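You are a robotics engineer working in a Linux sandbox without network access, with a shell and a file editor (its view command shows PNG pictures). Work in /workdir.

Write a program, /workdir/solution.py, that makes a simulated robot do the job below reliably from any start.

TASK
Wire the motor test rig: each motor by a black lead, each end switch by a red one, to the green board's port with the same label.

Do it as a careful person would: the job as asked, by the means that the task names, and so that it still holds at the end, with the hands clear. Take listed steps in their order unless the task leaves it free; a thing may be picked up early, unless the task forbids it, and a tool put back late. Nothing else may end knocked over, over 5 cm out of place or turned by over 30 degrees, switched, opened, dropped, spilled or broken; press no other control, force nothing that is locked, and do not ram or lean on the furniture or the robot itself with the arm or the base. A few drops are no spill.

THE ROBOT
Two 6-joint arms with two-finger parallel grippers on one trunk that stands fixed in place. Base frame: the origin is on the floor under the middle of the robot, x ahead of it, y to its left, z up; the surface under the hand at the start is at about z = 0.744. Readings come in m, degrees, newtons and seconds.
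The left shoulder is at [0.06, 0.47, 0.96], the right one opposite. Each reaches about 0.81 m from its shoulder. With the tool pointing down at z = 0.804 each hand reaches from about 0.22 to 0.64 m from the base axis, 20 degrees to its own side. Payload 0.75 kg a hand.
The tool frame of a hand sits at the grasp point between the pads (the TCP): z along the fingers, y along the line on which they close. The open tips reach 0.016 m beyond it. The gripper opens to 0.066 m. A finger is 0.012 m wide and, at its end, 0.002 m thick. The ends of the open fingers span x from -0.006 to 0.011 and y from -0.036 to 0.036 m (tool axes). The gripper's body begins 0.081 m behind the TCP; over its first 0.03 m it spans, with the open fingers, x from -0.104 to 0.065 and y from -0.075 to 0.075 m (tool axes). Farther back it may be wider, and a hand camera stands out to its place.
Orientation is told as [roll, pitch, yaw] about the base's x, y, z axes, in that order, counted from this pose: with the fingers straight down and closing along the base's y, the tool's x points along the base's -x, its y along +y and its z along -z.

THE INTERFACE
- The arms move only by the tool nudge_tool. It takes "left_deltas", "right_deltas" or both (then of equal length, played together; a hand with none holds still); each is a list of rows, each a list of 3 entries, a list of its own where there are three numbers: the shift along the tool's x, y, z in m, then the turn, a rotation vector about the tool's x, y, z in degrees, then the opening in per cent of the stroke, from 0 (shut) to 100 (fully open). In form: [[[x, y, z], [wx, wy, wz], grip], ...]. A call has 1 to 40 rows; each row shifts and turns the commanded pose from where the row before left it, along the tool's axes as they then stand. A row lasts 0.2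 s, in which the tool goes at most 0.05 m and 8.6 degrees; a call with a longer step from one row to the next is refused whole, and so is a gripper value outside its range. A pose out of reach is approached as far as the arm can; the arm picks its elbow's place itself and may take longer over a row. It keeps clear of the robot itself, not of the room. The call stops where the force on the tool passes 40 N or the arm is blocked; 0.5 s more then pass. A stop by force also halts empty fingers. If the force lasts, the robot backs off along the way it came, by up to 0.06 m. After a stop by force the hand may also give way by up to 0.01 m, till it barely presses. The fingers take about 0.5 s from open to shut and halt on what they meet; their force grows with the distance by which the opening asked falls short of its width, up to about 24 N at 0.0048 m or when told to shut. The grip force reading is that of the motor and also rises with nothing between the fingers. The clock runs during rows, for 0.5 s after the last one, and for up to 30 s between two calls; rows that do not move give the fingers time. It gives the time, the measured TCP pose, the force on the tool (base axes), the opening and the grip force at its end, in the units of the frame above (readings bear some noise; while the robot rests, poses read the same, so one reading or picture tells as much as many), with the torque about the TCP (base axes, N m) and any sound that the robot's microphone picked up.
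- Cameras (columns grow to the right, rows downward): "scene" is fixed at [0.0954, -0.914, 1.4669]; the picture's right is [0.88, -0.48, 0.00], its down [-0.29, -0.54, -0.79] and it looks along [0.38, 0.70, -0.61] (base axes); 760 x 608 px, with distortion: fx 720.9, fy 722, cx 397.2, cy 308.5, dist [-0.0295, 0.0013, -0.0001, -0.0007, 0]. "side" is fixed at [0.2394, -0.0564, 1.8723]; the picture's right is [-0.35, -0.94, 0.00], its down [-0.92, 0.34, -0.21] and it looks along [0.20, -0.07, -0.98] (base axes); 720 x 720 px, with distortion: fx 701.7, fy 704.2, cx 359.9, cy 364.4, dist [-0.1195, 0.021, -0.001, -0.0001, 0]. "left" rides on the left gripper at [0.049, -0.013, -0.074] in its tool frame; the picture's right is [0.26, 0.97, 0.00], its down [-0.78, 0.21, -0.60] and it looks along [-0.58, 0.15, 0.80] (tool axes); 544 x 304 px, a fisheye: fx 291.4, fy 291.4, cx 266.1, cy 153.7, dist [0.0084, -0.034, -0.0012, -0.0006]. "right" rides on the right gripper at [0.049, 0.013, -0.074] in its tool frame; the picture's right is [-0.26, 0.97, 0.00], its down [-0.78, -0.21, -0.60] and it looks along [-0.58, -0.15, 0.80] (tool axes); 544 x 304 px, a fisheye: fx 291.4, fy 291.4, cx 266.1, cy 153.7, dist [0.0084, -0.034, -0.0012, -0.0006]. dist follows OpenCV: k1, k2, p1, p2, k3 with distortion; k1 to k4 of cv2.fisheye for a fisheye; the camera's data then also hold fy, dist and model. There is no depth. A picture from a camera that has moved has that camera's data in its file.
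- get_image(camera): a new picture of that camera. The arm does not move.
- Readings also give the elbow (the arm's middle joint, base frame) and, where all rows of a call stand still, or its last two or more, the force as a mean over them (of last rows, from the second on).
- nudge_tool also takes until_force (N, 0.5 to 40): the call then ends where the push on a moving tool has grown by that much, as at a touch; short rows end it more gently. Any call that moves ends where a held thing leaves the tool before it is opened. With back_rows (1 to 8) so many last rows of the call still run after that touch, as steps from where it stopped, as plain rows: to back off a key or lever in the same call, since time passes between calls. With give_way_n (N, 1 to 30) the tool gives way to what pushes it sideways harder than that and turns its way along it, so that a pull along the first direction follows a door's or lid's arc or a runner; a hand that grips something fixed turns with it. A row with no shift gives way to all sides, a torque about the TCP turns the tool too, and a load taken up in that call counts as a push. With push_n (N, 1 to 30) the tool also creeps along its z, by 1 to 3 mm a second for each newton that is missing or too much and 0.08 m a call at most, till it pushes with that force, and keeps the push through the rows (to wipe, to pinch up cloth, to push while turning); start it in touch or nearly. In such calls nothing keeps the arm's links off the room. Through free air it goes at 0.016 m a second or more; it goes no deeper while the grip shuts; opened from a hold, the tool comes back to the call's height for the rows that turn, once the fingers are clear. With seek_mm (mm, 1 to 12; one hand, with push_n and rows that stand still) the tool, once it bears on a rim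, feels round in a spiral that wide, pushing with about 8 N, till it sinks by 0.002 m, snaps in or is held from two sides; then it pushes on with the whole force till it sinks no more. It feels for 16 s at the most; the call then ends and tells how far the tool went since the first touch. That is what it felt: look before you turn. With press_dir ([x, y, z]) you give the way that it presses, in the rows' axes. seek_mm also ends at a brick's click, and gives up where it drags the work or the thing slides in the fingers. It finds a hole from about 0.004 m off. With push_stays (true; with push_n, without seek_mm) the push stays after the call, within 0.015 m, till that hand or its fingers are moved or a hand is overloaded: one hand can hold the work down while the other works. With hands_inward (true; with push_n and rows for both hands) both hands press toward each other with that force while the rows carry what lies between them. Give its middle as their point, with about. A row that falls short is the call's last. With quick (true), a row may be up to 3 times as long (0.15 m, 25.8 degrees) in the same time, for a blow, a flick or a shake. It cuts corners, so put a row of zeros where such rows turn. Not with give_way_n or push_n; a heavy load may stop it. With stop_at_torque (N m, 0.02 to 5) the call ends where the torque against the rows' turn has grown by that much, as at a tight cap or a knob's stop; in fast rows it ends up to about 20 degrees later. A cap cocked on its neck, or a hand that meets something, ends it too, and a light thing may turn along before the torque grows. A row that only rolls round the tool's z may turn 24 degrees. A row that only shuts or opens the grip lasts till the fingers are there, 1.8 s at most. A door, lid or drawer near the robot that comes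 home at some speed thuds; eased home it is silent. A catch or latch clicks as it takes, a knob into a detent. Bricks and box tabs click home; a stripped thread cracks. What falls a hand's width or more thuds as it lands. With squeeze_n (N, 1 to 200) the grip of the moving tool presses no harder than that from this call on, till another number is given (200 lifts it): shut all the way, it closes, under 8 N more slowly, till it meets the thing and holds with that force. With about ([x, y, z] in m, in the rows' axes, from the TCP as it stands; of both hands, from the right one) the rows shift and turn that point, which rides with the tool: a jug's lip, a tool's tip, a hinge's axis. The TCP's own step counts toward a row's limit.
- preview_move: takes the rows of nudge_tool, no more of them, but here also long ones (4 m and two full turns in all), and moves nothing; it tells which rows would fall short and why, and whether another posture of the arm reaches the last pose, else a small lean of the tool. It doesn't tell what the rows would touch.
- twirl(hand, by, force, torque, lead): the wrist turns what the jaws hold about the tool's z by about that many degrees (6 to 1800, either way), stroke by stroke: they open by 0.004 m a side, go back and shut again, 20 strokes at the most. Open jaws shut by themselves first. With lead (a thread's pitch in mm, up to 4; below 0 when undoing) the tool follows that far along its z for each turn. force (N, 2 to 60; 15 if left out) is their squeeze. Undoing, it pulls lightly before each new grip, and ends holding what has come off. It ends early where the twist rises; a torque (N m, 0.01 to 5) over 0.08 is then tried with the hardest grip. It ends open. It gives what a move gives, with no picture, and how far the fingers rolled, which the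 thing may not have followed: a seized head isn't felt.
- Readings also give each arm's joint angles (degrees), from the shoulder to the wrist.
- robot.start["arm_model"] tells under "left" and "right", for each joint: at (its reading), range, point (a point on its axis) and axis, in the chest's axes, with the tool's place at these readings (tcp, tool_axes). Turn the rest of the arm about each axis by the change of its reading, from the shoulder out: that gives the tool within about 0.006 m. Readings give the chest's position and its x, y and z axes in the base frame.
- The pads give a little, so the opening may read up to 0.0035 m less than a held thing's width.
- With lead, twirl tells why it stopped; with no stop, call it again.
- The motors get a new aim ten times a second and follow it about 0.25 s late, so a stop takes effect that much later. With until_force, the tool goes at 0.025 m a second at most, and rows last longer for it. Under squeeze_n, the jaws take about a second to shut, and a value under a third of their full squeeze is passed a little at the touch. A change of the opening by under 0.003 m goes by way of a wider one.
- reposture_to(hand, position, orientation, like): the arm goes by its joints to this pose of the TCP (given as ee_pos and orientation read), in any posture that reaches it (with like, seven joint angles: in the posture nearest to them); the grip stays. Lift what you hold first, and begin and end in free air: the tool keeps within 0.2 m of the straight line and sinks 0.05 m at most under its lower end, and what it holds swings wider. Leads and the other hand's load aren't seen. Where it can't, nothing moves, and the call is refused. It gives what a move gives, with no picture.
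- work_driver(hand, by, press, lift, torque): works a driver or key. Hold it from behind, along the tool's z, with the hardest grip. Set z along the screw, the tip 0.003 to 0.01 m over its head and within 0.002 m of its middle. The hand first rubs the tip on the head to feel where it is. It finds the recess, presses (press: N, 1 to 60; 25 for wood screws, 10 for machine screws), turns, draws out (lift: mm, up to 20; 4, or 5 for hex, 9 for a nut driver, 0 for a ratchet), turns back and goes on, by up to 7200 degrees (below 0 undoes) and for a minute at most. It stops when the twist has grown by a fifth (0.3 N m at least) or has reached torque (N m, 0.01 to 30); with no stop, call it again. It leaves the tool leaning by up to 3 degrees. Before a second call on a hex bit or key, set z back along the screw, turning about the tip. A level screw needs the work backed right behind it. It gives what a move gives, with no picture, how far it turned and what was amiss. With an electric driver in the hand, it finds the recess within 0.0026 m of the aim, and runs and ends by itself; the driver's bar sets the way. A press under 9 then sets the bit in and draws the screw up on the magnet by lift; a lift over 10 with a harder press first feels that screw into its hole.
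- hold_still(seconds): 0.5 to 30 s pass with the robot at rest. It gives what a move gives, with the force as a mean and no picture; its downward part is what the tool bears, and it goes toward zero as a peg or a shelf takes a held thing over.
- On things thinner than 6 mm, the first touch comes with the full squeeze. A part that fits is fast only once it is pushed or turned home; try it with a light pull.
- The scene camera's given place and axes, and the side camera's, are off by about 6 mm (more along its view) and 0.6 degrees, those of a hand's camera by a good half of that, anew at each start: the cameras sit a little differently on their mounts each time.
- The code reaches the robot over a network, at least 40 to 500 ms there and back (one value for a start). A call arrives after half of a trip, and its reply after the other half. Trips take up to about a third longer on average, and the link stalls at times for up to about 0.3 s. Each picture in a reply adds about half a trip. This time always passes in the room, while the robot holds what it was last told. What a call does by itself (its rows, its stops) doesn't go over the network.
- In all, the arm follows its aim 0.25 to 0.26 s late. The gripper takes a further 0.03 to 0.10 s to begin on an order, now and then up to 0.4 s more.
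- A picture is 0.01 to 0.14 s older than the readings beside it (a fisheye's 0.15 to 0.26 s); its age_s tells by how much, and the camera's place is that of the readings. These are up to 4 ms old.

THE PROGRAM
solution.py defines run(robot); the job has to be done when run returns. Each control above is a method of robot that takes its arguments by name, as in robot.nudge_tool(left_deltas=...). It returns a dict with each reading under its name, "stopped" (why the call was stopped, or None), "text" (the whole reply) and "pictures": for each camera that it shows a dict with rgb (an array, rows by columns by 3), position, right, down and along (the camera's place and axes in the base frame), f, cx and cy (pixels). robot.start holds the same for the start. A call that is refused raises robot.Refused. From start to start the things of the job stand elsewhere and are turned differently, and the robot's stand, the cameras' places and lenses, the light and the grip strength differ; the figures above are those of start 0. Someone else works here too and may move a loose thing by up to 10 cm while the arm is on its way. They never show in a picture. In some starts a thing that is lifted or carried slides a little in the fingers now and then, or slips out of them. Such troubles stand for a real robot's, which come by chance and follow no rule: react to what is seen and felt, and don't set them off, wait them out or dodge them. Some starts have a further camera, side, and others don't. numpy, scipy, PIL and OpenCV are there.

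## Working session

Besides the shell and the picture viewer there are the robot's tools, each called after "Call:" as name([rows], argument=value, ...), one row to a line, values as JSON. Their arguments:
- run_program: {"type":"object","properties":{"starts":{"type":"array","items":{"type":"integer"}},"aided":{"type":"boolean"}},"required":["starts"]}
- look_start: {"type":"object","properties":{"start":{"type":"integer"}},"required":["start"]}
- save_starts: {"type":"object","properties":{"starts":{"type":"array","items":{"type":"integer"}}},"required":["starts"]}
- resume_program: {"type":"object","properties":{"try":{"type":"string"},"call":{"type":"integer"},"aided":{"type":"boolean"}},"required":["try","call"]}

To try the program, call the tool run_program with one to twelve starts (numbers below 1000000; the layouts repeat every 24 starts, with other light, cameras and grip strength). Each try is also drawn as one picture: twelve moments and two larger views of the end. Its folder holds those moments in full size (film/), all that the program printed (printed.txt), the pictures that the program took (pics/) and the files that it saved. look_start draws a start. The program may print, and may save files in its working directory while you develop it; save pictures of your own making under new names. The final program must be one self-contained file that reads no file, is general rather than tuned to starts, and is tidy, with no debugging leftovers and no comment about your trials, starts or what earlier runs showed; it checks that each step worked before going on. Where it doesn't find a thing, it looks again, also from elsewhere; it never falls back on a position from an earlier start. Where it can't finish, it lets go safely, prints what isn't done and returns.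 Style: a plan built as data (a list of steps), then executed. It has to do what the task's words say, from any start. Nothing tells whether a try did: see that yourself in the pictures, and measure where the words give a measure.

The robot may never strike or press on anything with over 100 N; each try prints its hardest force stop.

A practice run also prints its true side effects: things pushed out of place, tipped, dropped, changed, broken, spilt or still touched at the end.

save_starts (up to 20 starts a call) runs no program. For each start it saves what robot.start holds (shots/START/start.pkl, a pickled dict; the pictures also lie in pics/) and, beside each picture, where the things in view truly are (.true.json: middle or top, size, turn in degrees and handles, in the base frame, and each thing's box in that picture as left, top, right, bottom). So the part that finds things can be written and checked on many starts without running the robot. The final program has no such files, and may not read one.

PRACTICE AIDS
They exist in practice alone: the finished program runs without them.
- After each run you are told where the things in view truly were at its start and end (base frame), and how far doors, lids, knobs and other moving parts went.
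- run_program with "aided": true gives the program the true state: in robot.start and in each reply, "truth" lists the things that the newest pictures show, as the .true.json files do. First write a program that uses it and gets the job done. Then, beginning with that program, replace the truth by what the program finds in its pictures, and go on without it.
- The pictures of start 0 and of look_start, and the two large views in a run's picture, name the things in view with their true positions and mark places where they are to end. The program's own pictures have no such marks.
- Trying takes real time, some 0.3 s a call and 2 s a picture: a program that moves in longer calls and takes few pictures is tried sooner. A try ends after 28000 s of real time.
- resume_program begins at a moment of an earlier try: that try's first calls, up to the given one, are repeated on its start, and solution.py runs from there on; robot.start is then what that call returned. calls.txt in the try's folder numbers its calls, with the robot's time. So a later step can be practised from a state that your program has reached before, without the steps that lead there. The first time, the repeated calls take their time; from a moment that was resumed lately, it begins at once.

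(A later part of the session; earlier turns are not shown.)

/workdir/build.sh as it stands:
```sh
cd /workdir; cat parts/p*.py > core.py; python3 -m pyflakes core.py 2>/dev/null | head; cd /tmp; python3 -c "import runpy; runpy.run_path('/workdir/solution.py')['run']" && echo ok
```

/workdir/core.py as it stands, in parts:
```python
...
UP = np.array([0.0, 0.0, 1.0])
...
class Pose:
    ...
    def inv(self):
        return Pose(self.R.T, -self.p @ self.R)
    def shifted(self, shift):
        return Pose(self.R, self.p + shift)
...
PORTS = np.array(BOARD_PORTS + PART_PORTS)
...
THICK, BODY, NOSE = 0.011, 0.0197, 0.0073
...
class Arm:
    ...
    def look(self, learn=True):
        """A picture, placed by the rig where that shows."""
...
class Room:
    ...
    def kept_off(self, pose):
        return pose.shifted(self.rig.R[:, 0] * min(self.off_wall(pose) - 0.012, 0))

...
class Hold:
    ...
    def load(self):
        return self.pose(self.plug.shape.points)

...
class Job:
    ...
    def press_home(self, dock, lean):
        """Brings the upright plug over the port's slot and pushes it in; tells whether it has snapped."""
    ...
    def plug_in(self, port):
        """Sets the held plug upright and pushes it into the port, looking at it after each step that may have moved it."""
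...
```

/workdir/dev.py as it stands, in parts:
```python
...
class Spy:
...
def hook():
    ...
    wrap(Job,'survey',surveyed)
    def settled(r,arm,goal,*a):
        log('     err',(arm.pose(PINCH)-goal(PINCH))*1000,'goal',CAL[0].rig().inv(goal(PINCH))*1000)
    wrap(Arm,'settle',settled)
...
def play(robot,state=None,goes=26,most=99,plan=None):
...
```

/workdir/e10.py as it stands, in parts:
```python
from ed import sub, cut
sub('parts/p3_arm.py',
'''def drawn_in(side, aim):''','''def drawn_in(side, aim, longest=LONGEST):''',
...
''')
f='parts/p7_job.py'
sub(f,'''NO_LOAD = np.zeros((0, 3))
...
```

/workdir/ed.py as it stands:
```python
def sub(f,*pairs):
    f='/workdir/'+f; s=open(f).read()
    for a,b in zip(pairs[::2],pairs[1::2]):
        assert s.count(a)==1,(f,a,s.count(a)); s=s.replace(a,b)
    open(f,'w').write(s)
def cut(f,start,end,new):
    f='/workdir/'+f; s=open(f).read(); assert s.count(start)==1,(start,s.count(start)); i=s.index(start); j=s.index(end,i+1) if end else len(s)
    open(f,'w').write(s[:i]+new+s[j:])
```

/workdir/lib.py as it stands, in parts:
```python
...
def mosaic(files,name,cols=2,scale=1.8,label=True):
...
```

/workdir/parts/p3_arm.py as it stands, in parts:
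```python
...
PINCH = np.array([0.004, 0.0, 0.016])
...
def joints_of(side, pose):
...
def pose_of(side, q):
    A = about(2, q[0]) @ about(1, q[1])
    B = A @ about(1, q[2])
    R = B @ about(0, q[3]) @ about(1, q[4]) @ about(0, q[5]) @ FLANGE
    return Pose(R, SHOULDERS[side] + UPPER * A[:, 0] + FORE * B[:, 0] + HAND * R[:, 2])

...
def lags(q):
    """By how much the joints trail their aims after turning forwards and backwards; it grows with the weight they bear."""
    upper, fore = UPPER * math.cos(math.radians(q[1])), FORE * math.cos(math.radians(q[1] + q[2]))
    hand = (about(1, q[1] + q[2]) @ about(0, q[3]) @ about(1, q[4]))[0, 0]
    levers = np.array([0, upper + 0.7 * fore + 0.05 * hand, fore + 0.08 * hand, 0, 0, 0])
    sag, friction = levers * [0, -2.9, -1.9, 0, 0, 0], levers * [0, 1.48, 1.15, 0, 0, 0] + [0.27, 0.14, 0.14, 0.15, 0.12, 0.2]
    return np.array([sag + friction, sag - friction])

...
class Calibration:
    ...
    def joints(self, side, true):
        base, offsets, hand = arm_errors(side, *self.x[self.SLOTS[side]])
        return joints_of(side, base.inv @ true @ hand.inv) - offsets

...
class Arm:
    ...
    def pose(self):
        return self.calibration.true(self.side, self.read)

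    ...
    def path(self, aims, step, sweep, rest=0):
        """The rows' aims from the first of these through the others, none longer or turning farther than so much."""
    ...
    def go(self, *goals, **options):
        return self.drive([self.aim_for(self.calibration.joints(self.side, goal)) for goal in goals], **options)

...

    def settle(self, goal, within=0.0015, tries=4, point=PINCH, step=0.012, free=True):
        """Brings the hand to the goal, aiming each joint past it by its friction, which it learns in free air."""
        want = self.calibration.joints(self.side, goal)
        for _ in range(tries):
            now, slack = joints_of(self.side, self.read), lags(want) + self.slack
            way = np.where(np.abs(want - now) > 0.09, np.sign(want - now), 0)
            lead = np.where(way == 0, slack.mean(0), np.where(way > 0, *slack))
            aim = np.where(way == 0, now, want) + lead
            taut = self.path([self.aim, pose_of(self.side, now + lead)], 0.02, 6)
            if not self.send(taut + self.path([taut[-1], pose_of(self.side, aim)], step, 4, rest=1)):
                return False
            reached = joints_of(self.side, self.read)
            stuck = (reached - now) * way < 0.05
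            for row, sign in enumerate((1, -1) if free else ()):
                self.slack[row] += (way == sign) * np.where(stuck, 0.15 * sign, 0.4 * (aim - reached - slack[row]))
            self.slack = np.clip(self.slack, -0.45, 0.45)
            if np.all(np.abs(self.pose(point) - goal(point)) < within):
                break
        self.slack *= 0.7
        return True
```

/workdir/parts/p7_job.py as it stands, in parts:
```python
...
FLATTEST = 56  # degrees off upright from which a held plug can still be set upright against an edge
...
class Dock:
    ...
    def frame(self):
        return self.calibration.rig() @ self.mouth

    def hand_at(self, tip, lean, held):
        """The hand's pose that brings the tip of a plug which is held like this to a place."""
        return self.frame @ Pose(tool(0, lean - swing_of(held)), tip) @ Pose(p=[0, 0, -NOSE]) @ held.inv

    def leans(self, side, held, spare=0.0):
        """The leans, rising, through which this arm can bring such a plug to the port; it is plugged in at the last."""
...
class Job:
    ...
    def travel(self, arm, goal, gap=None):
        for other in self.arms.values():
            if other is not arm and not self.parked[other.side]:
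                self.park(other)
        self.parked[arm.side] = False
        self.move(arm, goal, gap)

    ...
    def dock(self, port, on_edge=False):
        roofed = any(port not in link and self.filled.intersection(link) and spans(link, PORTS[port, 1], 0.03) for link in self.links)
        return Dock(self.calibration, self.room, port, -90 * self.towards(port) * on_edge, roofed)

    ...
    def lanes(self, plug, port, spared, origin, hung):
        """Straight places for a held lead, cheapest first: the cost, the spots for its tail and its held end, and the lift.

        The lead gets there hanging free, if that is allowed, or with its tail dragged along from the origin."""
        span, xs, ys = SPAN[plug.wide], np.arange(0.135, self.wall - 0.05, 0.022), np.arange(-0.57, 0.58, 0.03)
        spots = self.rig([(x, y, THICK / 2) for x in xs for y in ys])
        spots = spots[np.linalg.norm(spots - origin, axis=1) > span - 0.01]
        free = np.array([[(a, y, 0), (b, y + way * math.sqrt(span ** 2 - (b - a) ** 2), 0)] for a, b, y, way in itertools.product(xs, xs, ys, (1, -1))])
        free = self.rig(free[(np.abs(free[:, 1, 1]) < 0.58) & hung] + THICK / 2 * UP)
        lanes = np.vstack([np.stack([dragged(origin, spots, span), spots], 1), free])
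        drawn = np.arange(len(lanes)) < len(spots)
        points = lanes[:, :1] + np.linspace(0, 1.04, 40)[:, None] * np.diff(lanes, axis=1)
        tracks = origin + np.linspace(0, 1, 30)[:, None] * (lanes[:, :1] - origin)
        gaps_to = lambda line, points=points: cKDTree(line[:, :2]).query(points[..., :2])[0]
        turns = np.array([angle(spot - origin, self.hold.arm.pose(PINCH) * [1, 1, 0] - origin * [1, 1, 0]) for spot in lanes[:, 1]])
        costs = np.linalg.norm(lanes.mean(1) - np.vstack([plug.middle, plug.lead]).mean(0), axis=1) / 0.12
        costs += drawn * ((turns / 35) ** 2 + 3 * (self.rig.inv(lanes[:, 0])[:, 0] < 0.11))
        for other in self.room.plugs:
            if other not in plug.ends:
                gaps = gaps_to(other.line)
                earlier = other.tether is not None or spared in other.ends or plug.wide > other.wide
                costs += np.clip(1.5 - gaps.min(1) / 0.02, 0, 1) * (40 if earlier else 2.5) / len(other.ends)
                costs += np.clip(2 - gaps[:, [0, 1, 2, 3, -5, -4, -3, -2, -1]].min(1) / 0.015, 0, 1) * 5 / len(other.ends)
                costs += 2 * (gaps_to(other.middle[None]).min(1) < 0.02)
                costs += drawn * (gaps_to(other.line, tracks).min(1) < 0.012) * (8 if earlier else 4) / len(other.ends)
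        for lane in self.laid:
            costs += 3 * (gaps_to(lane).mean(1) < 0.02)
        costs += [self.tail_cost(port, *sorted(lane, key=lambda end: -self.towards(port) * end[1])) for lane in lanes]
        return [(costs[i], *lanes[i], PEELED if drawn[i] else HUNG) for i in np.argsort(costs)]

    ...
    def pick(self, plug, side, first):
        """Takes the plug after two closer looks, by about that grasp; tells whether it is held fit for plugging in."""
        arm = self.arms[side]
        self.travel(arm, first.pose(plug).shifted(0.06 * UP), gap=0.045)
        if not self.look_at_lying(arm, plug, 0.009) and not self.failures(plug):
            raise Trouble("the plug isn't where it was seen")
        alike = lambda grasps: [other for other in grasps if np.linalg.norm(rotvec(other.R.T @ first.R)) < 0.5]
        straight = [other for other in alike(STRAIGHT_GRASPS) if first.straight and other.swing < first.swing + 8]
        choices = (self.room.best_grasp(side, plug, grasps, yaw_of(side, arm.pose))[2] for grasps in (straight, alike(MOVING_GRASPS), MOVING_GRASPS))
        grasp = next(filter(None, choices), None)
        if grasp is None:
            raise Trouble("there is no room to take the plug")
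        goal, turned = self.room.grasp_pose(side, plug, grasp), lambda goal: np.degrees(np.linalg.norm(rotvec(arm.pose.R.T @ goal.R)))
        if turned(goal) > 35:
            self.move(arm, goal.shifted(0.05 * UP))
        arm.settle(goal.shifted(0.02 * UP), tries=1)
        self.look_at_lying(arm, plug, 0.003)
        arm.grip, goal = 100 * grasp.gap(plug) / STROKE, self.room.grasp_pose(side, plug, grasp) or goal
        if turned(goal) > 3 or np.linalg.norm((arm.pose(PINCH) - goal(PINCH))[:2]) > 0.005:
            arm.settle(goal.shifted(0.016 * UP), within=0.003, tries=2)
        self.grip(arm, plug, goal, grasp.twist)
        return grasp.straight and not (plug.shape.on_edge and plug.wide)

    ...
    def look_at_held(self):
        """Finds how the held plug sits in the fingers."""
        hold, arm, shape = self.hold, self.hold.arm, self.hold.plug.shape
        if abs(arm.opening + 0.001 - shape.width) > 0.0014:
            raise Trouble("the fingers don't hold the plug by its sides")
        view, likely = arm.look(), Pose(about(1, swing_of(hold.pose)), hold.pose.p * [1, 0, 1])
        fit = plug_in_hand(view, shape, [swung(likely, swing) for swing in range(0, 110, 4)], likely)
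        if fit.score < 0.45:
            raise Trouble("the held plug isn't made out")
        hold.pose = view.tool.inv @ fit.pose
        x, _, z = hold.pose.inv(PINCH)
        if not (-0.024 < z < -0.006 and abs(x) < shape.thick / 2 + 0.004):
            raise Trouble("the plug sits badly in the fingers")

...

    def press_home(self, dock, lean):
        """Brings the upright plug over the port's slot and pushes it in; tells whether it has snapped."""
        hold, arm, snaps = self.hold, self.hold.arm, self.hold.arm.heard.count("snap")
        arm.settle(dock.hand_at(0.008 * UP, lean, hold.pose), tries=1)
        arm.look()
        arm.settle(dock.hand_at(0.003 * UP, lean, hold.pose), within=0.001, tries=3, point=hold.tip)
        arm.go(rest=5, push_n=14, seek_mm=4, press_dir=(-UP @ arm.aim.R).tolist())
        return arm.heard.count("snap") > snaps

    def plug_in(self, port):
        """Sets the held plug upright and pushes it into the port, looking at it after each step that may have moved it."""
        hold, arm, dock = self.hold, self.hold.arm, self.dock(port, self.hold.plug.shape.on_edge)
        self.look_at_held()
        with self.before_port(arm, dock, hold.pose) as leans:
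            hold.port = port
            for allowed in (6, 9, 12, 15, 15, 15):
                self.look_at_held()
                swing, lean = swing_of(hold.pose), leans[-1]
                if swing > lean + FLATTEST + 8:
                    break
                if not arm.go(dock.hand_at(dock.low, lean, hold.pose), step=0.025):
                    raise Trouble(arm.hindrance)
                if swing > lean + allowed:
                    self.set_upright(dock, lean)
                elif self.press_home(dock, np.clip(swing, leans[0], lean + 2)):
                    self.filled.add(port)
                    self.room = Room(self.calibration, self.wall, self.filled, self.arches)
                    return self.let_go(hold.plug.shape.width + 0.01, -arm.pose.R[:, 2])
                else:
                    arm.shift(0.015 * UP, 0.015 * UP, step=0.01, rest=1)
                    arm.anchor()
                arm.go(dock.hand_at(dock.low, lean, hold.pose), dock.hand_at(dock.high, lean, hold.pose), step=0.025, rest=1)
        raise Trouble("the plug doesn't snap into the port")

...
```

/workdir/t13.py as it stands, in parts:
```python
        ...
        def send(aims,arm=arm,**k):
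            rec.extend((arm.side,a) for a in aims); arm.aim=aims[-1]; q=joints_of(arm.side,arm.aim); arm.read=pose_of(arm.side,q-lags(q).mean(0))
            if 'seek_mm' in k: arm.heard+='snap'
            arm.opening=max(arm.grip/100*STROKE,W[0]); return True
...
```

View /workdir/v/b.png

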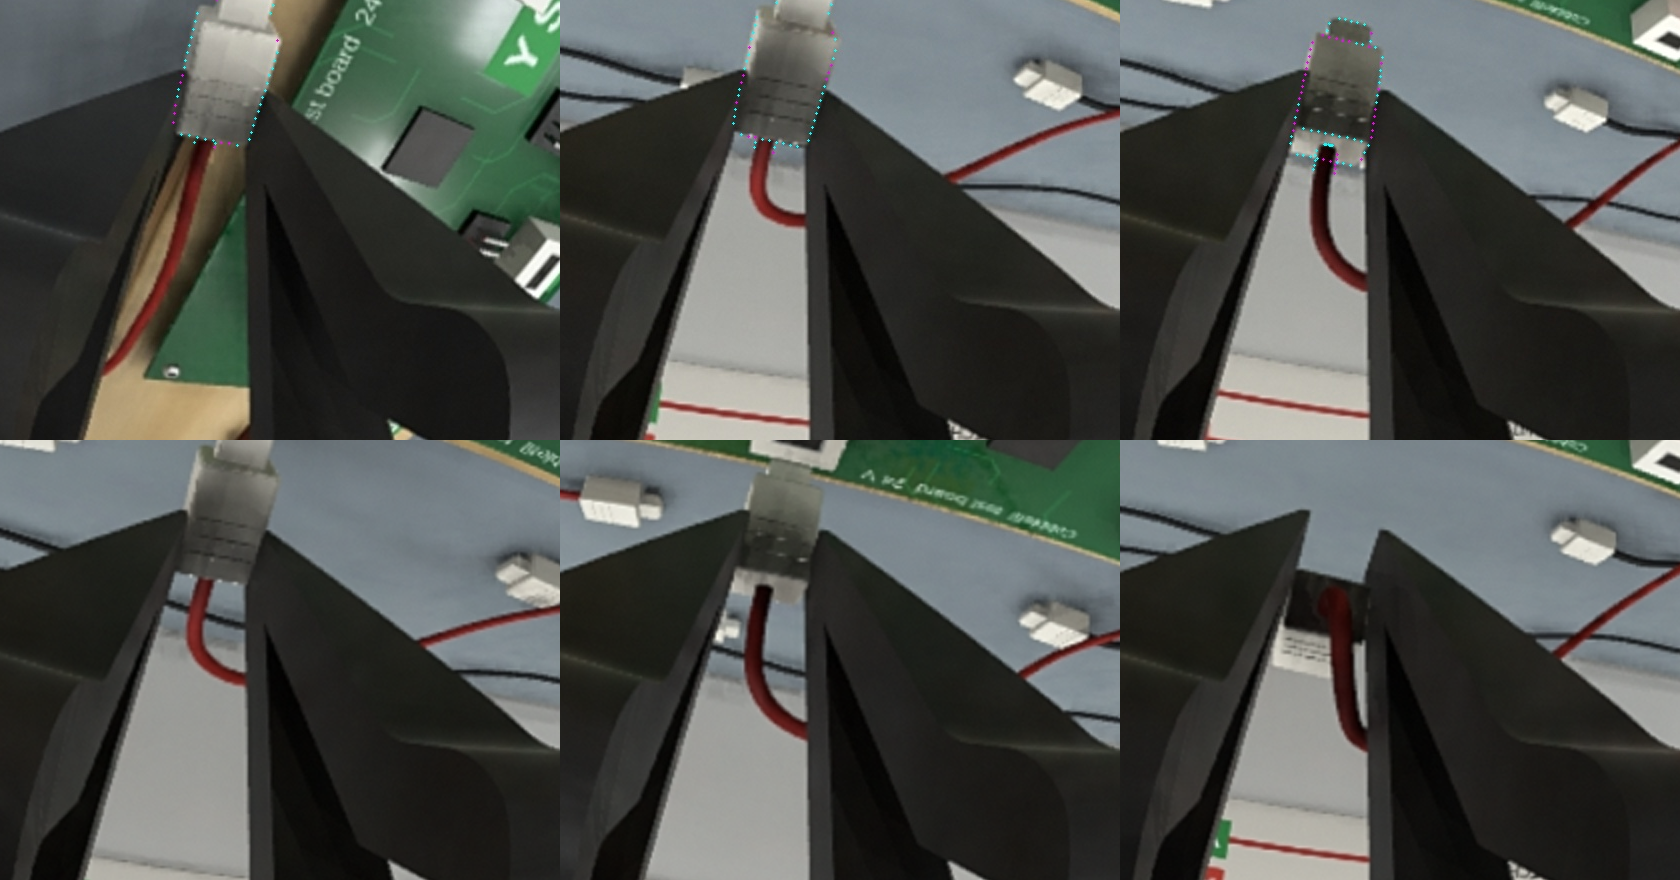

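```bash
cd /workdir && cat > t25.py <<'EOF'
import re,sys,glob,pickle,numpy as np
from core import *
np.set_printoptions(precision=1,suppress=True,linewidth=200)
num=lambda s:np.array([float(x) for x in re.findall(r'-?\d+\.?\d*',s)])
rows=[]
for f in sorted(sum((glob.glob(f'runs/{a}*/log.txt') for a in sys.argv[1:]),[])):
    d=f[:-8]; L=open(f).read().split('\n'); pk=sorted(int(x.split('/p')[-1][:-4]) for x in glob.glob(f'{d}/p[0-9]*.pkl'))
    for i,l in enumerate(L):
        if l.startswith('> ') and 'plug_in(' in l: port=int(l.split('(')[1].split(')')[0])
        if l.startswith('   held#'): held=l
        if l.startswith('> ') and 'press_home(' in l:
            j=next((k for k in range(i,len(L)) if L[k].startswith('< press_home')),None)
            if j is None: continue
            B=L[i:j]; look=next(x for x in B if ' look ' in x); n=int(re.search(r'#(\d+)',look)[1])
            if 'TRUE' not in look: continue
            dd=num(look.split('TRUE d')[1].split('yaw')[0])
            if np.abs(dd).max()>20: continue
            rig=pickle.load(open(f'{d}/p{n:03d}.pkl','rb'))['rig']; offs=[]
            for m in pk[::-1][:80:4]:
                for t in pickle.load(open(f'{d}/p{m:03d}.pkl','rb'))['truth'] or []:
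                    if 'plug' in t['name'] and t['tilt']<4:
                        q=rig.inv(np.array(t['centre']))-PORTS-[0,0,(BODY-NOSE)/2]; k=np.linalg.norm(q,axis=1).argmin()
                        if np.linalg.norm(q[k])<0.012 and k==port: offs.append(q[k])
            e=rig.R.T@dd-(np.median(offs,0)*1000 if offs else np.nan); err=num([x for x in B if x.strip().startswith('err')][-1])[:3]
            w=[x for x in B if x.startswith('  !')]; went=num(w[-1].split('[')[-1])*1000 if w and '[' in w[-1] else np.zeros(3)
            nud=[x for x in B if ' nud ' in x]; t=[float(x.split(' t ')[-1]) for x in nud[-2:]]; p=[num(x.split('[')[1].split(']')[0]) for x in nud[-2:]]
            rows.append((e+err,went,L[j].endswith('True'),t[1]-t[0],(p[1]-p[0])*1000,f"{d[5:8]}:{d[14:]:>2} #{n:<4} P{port:<2} {look.split()[2]} lean{l.split(',')[1][:4]} tilt{look.split(' tilt ')[1].split()[0]}",e,err))
E=np.array([r[6] for r in rows]); print(len(rows),'vision err mean',np.nanmean(E,0),'sd',np.nanstd(E,0)); E=np.array([r[7] for r in rows]); print('settle err',E.mean(0),E.std(0))
for r in sorted(rows,key=lambda r:np.nan_to_num(r[0][0],nan=-9)):
    if r[5][:3]==sys.argv[-1][:3] or not r[2] or abs(r[0][0])>2.4: print(r[5],'off',r[0][:2],'went',r[1],'moved',r[4],'' if r[2] else 'MISS',f'{r[3]:.0f}s')
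pickle.dump(rows,open('press.pkl','wb'))
EOF
python3 t25.py 028 029
```

```text
146 vision err mean [-0.  -0.1 -0.4] sd [0.7 0.5 0.8]
settle err [-0.3  0.1 -0.3] [0.8 0.7 0.7]
028:11 #738  P0  l lean36)  tilt9 off [nan nan] went [0. 0. 0.] moved [ 0.6 -1.9 -8.4] MISS 25s
028:12 #412  P7  l lean40)  tilt14 off [nan nan] went [0. 0. 0.] moved [-3.5 -1.1 -5.4] MISS 19s
028:13 #1135 P1  r lean36.8 tilt2 off [nan nan] went [0. 0. 0.] moved [ 2.2  2.5 -5.2] MISS 18s
028: 3 #896  P7  l lean37.2 tilt0 off [nan nan] went [0. 0. 0.] moved [-1.3 -1.8 -5.3] MISS 18s
028: 3 #907  P7  l lean40)  tilt4 off [nan nan] went [0. 0. 0.] moved [ 2.1 -4.3 -3.7] MISS 18s
028: 6 #427  P7  l lean34)  tilt2 off [nan nan] went [0. 0. 0.] moved [ 0.2 -1.5 -3.8] MISS 17s
028: 6 #438  P7  l lean37.1 tilt1 off [nan nan] went [0. 0. 0.] moved [ 1.2 -3.9 -4.5] MISS 18s
028: 8 #423  P2  l lean36)  tilt10 off [nan nan] went [0. 0. 0.] moved [ 7.3 -0.4 -6.7] MISS 18s
028: 9 #1247 P6  l lean40)  tilt2 off [nan nan] went [0. 0. 0.] moved [ 0.9 -4.4 -3.4] MISS 18s
029: 0 #160  P5  r lean40)  tilt6 off [nan nan] went [-0.2 -0.1 -3.8] moved [-0.1  1.1 -9.2]  5s
029: 1 #137  P2  r lean40)  tilt2 off [nan nan] went [-4.6 -2.8 -6.8] moved [ -3.3   0.4 -12.2]  13s
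029: 1 #192  P8  r lean20.1 tilt1 off [nan nan] went [-5.2  0.3 -7.1] moved [  2.1   3.2 -10.1]  15s
029:10 #143  P5  r lean31.8 tilt1 off [nan nan] went [ 1.2 -1.1 -5.5] moved [  3.1  -0.1 -10.3]  6s
029:14 #181  P2  r lean35)  tilt1 off [nan nan] went [-0.1 -0.1 -4.8] moved [ -0.3   1.  -10.4]  6s
029:17 #189  P8  r lean22.3 tilt1 off [nan nan] went [-3.9  1.2 -6.7] moved [  0.4   2.5 -10.5]  10s
029:17 #243  P1  r lean30.1 tilt2 off [nan nan] went [-3.2 -1.2 -6.6] moved [-1.9  0.4 -9.7]  6s
029:18 #224  P10 r lean27.7 tilt1 off [nan nan] went [ 0.5 -0.3 -5. ] moved [  1.2   1.3 -10.6]  7s
029:19 #104  P5  r lean35.4 tilt3 off [nan nan] went [ 0.3  1.3 -5.3] moved [ 0.7  2.6 -8.8]  3s
029: 2 #154  P5  r lean40)  tilt5 off [nan nan] went [-4.2 -0.2 -6.8] moved [ -3.6   0.5 -11.6]  14s
029:20 #103  P5  l lean32.7 tilt1 off [nan nan] went [-13.8   1.8 -28.5] moved [-10.6  -2.5 -31.7] MISS 17s
029:21 #239  P1  r lean36.5 tilt1 off [nan nan] went [-3.2  0.  -6.8] moved [ -1.6   1.3 -11.8]  9s
029:23 #243  P1  r lean32.8 tilt2 off [nan nan] went [ 0.1 -3.3 -6.1] moved [ 1.2 -0.3 -8.9]  9s
029: 7 #234  P1  r lean32.9 tilt2 off [nan nan] went [-0.4 -4.9 -7. ] moved [  0.8  -1.1 -10.9]  12s
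029:14 #73   P7  l lean33.3 tilt2 off [-1.2 -0.7] went [ 0.2  3.  -6.6] moved [  1.2   0.  -10.7]  13s
029: 1 #81   P7  r lean35.8 tilt2 off [-1.1 -1.1] went [ 0.4 -0.5 -5.2] moved [ -0.4   1.2 -11.1]  7s
028: 6 #747  P1  r lean33.9 tilt2 off [-1.   0.3] went [0. 0. 0.] moved [ 2.9  2.8 -4.9] MISS 18s
029:21 #77   P7  l lean35.6 tilt2 off [-0.9 -0.5] went [-0.4  1.3 -5.8] moved [  0.2   0.2 -11.3]  8s
028:15 #455  P2  l lean31.1 tilt1 off [-0.8 -0.1] went [0. 0. 0.] moved [ 2.1 -4.  -6.4] MISS 19s
028:15 #69   P5  l lean40)  tilt6 off [-0.8 -1.1] went [0. 0. 0.] moved [ 2.7 -5.7 -4.7] MISS 19s
029:21 #187  P8  r lean23.6 tilt3 off [-0.8  0.2] went [ 0.2  0.6 -4.2] moved [ -0.5   1.2 -11. ]  3s
029: 7 #126  P2  r lean30.2 tilt1 off [-0.7  0.9] went [-1.8 -4.1 -7.1] moved [-0.3 -0.9 -9.4]  12s
028:13 #758  P5  r lean40)  tilt1 off [-0.7 -0.4] went [0. 0. 0.] moved [ 2.2 -1.2 -5.3] MISS 18s
028:12 #713  P6  l lean39.7 tilt2 off [-0.7 -0.7] went [0. 0. 0.] moved [ 4.9 -0.9 -6.3] MISS 18s
029:23 #185  P8  r lean27.9 tilt6 off [-0.5  0.1] went [ 1.6 -0.6 -5.4] moved [  2.5   0.6 -10.9]  4s
029:17 #124  P2  r lean31)  tilt1 off [-0.4 -1.5] went [0. 0. 0.] moved [ 7.3 -1.8 -7.4] MISS 18s
028:13 #707  P5  r lean36.1 tilt1 off [-0.3 -0.6] went [0. 0. 0.] moved [ 1.9 -0.2 -6.1] MISS 18s
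028:13 #717  P5  r lean40)  tilt8 off [-0.2 -0.5] went [-2.6  5.3 -7.6] moved [ -1.4   6.5 -11.2] MISS 16s
029: 7 #180  P8  r lean31.9 tilt0 off [-0.2 -0.5] went [-0.8 -3.2 -6.4] moved [  1.3  -0.1 -10.1]  8s
029:23 #67   P7  l lean35)  tilt1 off [-0.   0.7] went [0. 0. 0.] moved [ 3.8 -0.5 -8.3] MISS 18s
029:21 #133  P2  r lean33.1 tilt0 off [-0.  -2.1] went [-1.1  4.1 -6.5] moved [ -1.2   3.5 -10.9]  12s
029: 7 #71   P7  l lean33.9 tilt1 off [0.1 0.5] went [-0.2  1.1 -5.2] moved [-0.3 -0.5 -9.3]  5s
028: 8 #831  P6  l lean36.5 tilt3 off [ 0.2 -0.5] went [0. 0. 0.] moved [ -2.4 -10.8  -4. ] MISS 13s
029:17 #71   P7  l lean33.8 tilt1 off [0.3 0.1] went [-0.2  0.6 -5.2] moved [ -0.4  -0.6 -10.9]  5s
029:23 #130  P2  l lean39.9 tilt1 off [0.4 0.9] went [-0.8 -0.4 -4.6] moved [-1.  -1.5 -9.6]  5s
028: 8 #578  P8  r lean40)  tilt2 off [0.8 0.9] went [0. 0. 0.] moved [ 6.7 11.4 -4.4] MISS 9s
029:18 #67   P5  r lean34.9 tilt1 off [ 0.8 -0.1] went [ 0.  -0.2 -4.7] moved [  0.2   0.3 -11.1]  6s
029:23 #78   P7  l lean37.4 tilt1 off [ 0.9 -0.6] went [ 0.  -0.1 -3.9] moved [  0.   -0.1 -10. ]  3s
028: 3 #1048 P2  r lean34)  tilt3 off [ 1.1 -0.8] went [0. 0. 0.] moved [ 0.8 -0.3 -5.9] MISS 18s
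029:17 #135  P2  r lean36.3 tilt1 off [1.6 0.2] went [-2.4 -0.3 -6.8] moved [ -1.9   0.5 -11.7]  6s
```

```bash
cd /workdir && python3 - <<'EOF'
import cv2,lib
d='runs/029_start20/'
ims=[cv2.imread(d+f's{n:03d}.jpg')[:380,200:1120,::-1] for n in (73,149,184)]
e=cv2.imread(d+'end_scene.jpg')[...,::-1]; ims.append(cv2.resize(e[180:480,150:760],(920,380)))
for n in (162,202): ims.append(cv2.resize(cv2.imread(d+f'h{n}.jpg')[100:480,0:760,::-1],(920,380)))
lib.mosaic(ims,'b',cols=2,scale=1)
EOF
```

```text
(no output)
```

View /workdir/v/b.png

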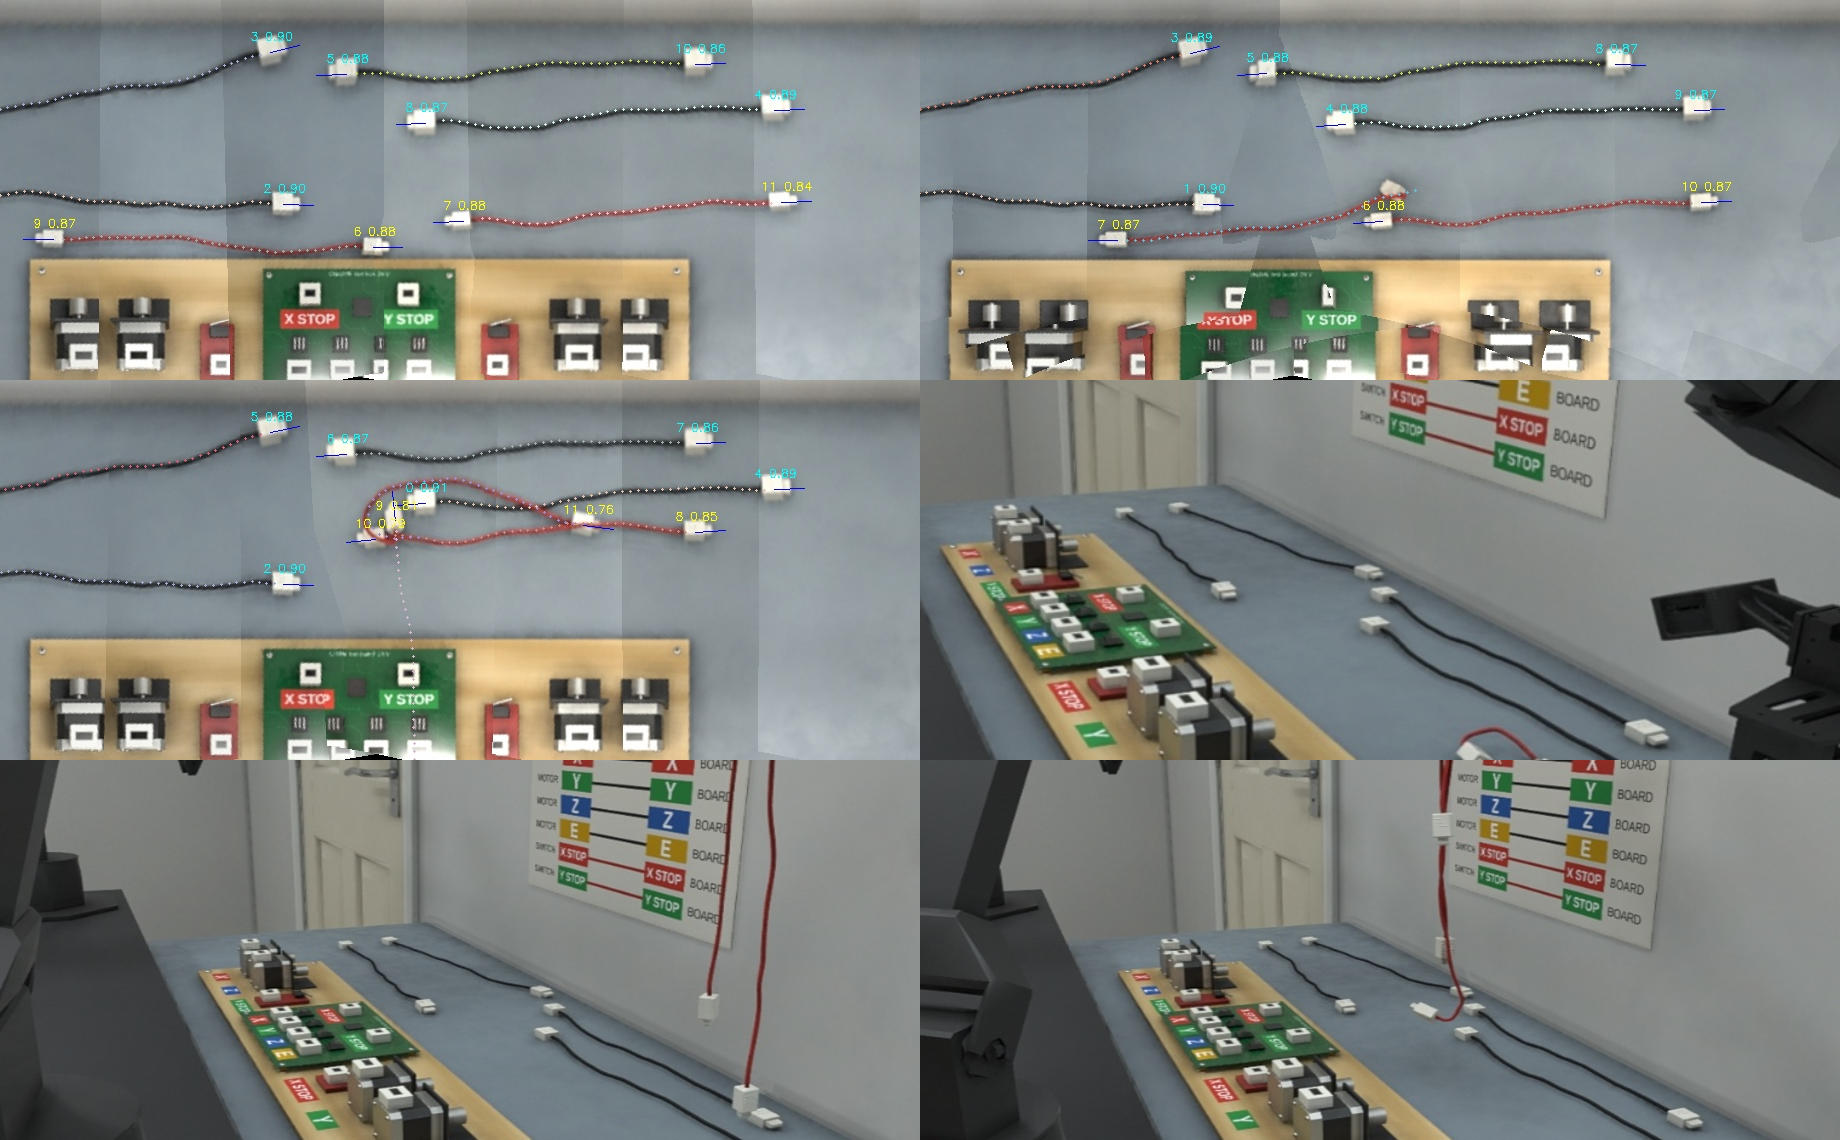

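```bash
cd /workdir && cat > e11.py <<'EOF'
from ed import sub, cut
cut('parts/p3_arm.py','    def settle(self, goal',None,'''    def settle(self, *goals, within=0.0015, tries=4, point=PINCH, step=0.012, free=True):
        """Brings the hand through the goals to the last, aiming each joint past them by its friction, which it learns in free air."""
        self.slack *= 0.7 if free else 1
        for goal in goals + goals[-1:] * (tries - 1):
            want, now = self.calibration.joints(self.side, goal), joints_of(self.side, self.read)
            slack, way = lags(want) + self.slack, np.where(np.abs(want - now) > 0.09, np.sign(want - now), 0)
            lead = np.where(way == 0, slack.mean(0), np.where(way > 0, *slack))
            aim = np.where(way == 0, now, want) + lead
            taut = self.path([self.aim, pose_of(self.side, now + lead)], 0.02, 6)
            if not self.send(taut + self.path([taut[-1], pose_of(self.side, aim)], step, 4, rest=1)):
                return False
            reached = joints_of(self.side, self.read)
            stuck = (reached - now) * way < 0.05
            for row, sign in enumerate((1, -1) if free else ()):
                self.slack[row] += (way == sign) * np.where(stuck, 0.15 * sign, 0.4 * (aim - reached - slack[row]))
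            self.slack = np.clip(self.slack, -0.45, 0.45)
            if goal is goals[-1] and np.all(np.abs(self.pose(point) - goal(point)) < within):
                break
        return True

''')
f='parts/p7_job.py'
cut(f,'    def press_home(self','    def plug_in','''    def press_home(self, dock, lean):
        """Steps the upright plug down into the slot, anew where it lands on the rim, and pushes; tells whether it has snapped."""
        hold, arm, snaps = self.hold, self.hold.arm, self.hold.arm.heard.count("snap")
        over, tip = lambda z: dock.hand_at(z * UP, lean, hold.pose), lambda: dock.frame.inv(arm.pose(hold.tip))
        for within in (0.0009, 0.001, 0.0012, 0.0015, np.inf):
            arm.settle(over(0.009), tries=1)
            arm.look()
            arm.settle(over(0.0055), over(0.0025), tries=1, step=0.004)
            if np.abs(tip()[:2]).max() < within and arm.settle(over(-0.005), tries=1, step=0.002, free=False) and tip()[2] < -0.0023:
                break
        arm.go(rest=5, push_n=14, seek_mm=3, press_dir=(-UP @ arm.aim.R).tolist())
        return arm.heard.count("snap") > snaps

''')
sub(f,'''        self.travel(arm, first.pose(plug).shifted(0.06 * UP), gap=0.045)
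''','''        pose = first.pose(plug)
        self.travel(arm, self.room.kept_off(pose.shifted(0.06 * (UP if pose.R[2, 0] > 0 else -pose.R[:, 2]))), gap=0.045)
''',
'''np.clip(2 - gaps[:, [0, 1, 2, 3, -5, -4, -3, -2, -1]].min(1) / 0.015, 0, 1)''','''np.clip(1.5 - gaps[:, [0, 1, 2, 3, -5, -4, -3, -2, -1]].min(1) / 0.03, 0, 1)''',
'''for swing in range(0, 110, 4)]''','''for swing in range(-40 if hold.port is not None else 0, 110, 4)]''',
'''                if swing > lean + FLATTEST + 8:
''','''                if not leans[0] - 15 < swing < lean + FLATTEST + 8:
''')
sub('dev.py','''    def settled(r,arm,goal,*a):
''','''    def settled(r,arm,*a):
        goal=a[-1]
''')
EOF
python3 e11.py; cat > solution.py <<'EOF'
import sys; sys.path.insert(0,"/workdir"); import dev
def run(robot):
    dev.LIMIT[0]=4000; dev.play(robot,most=7,goes=32)
EOF
sh build.sh; timeout 500 python3 t13.py 028_start3 2>&1 | tail -4
```

```text
ok
   5 False right Gs63t0c0.0 {5} rows 240 q [ 71. -69.  37. -57.] [106.  -3.  90. 112.] [] 0.5s
   4 False left Gs63t0c0.0 {4} rows 234 q [ 36. -14.  54. -96.] [110.  42.  89.  54.] [] 0.5s
   5 True right Gs63t0c0.0 {5} rows 246 q [  35.  -40.   31. -114.] [108.  64.  90.  11.] [] 0.8s
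   4 True left Gs63t0c0.0 {4} rows 235 q [ 40. -53.  29. -48.] [111.  25.  89.  77.] [] 1.0s
```

```bash
cd /workdir && sh build.sh && cat solution.py && wc -l parts/*.py core.py && ls runs | tail -15
```

```text
ok
import sys; sys.path.insert(0,"/workdir"); import dev
def run(robot):
    dev.LIMIT[0]=4000; dev.play(robot,most=7,goes=32)
   203 parts/p1_base.py
   179 parts/p2_models.py
   264 parts/p3_arm.py
    68 parts/p4_find.py
   275 parts/p5_leads.py
   165 parts/p6_room.py
   787 parts/p7_job.py
  1941 core.py
  3882 total
028_start6
028_start8
028_start9
029_start0
029_start1
029_start10
029_start14
029_start17
029_start18
029_start19
029_start2
029_start20
029_start21
029_start23
029_start7
```

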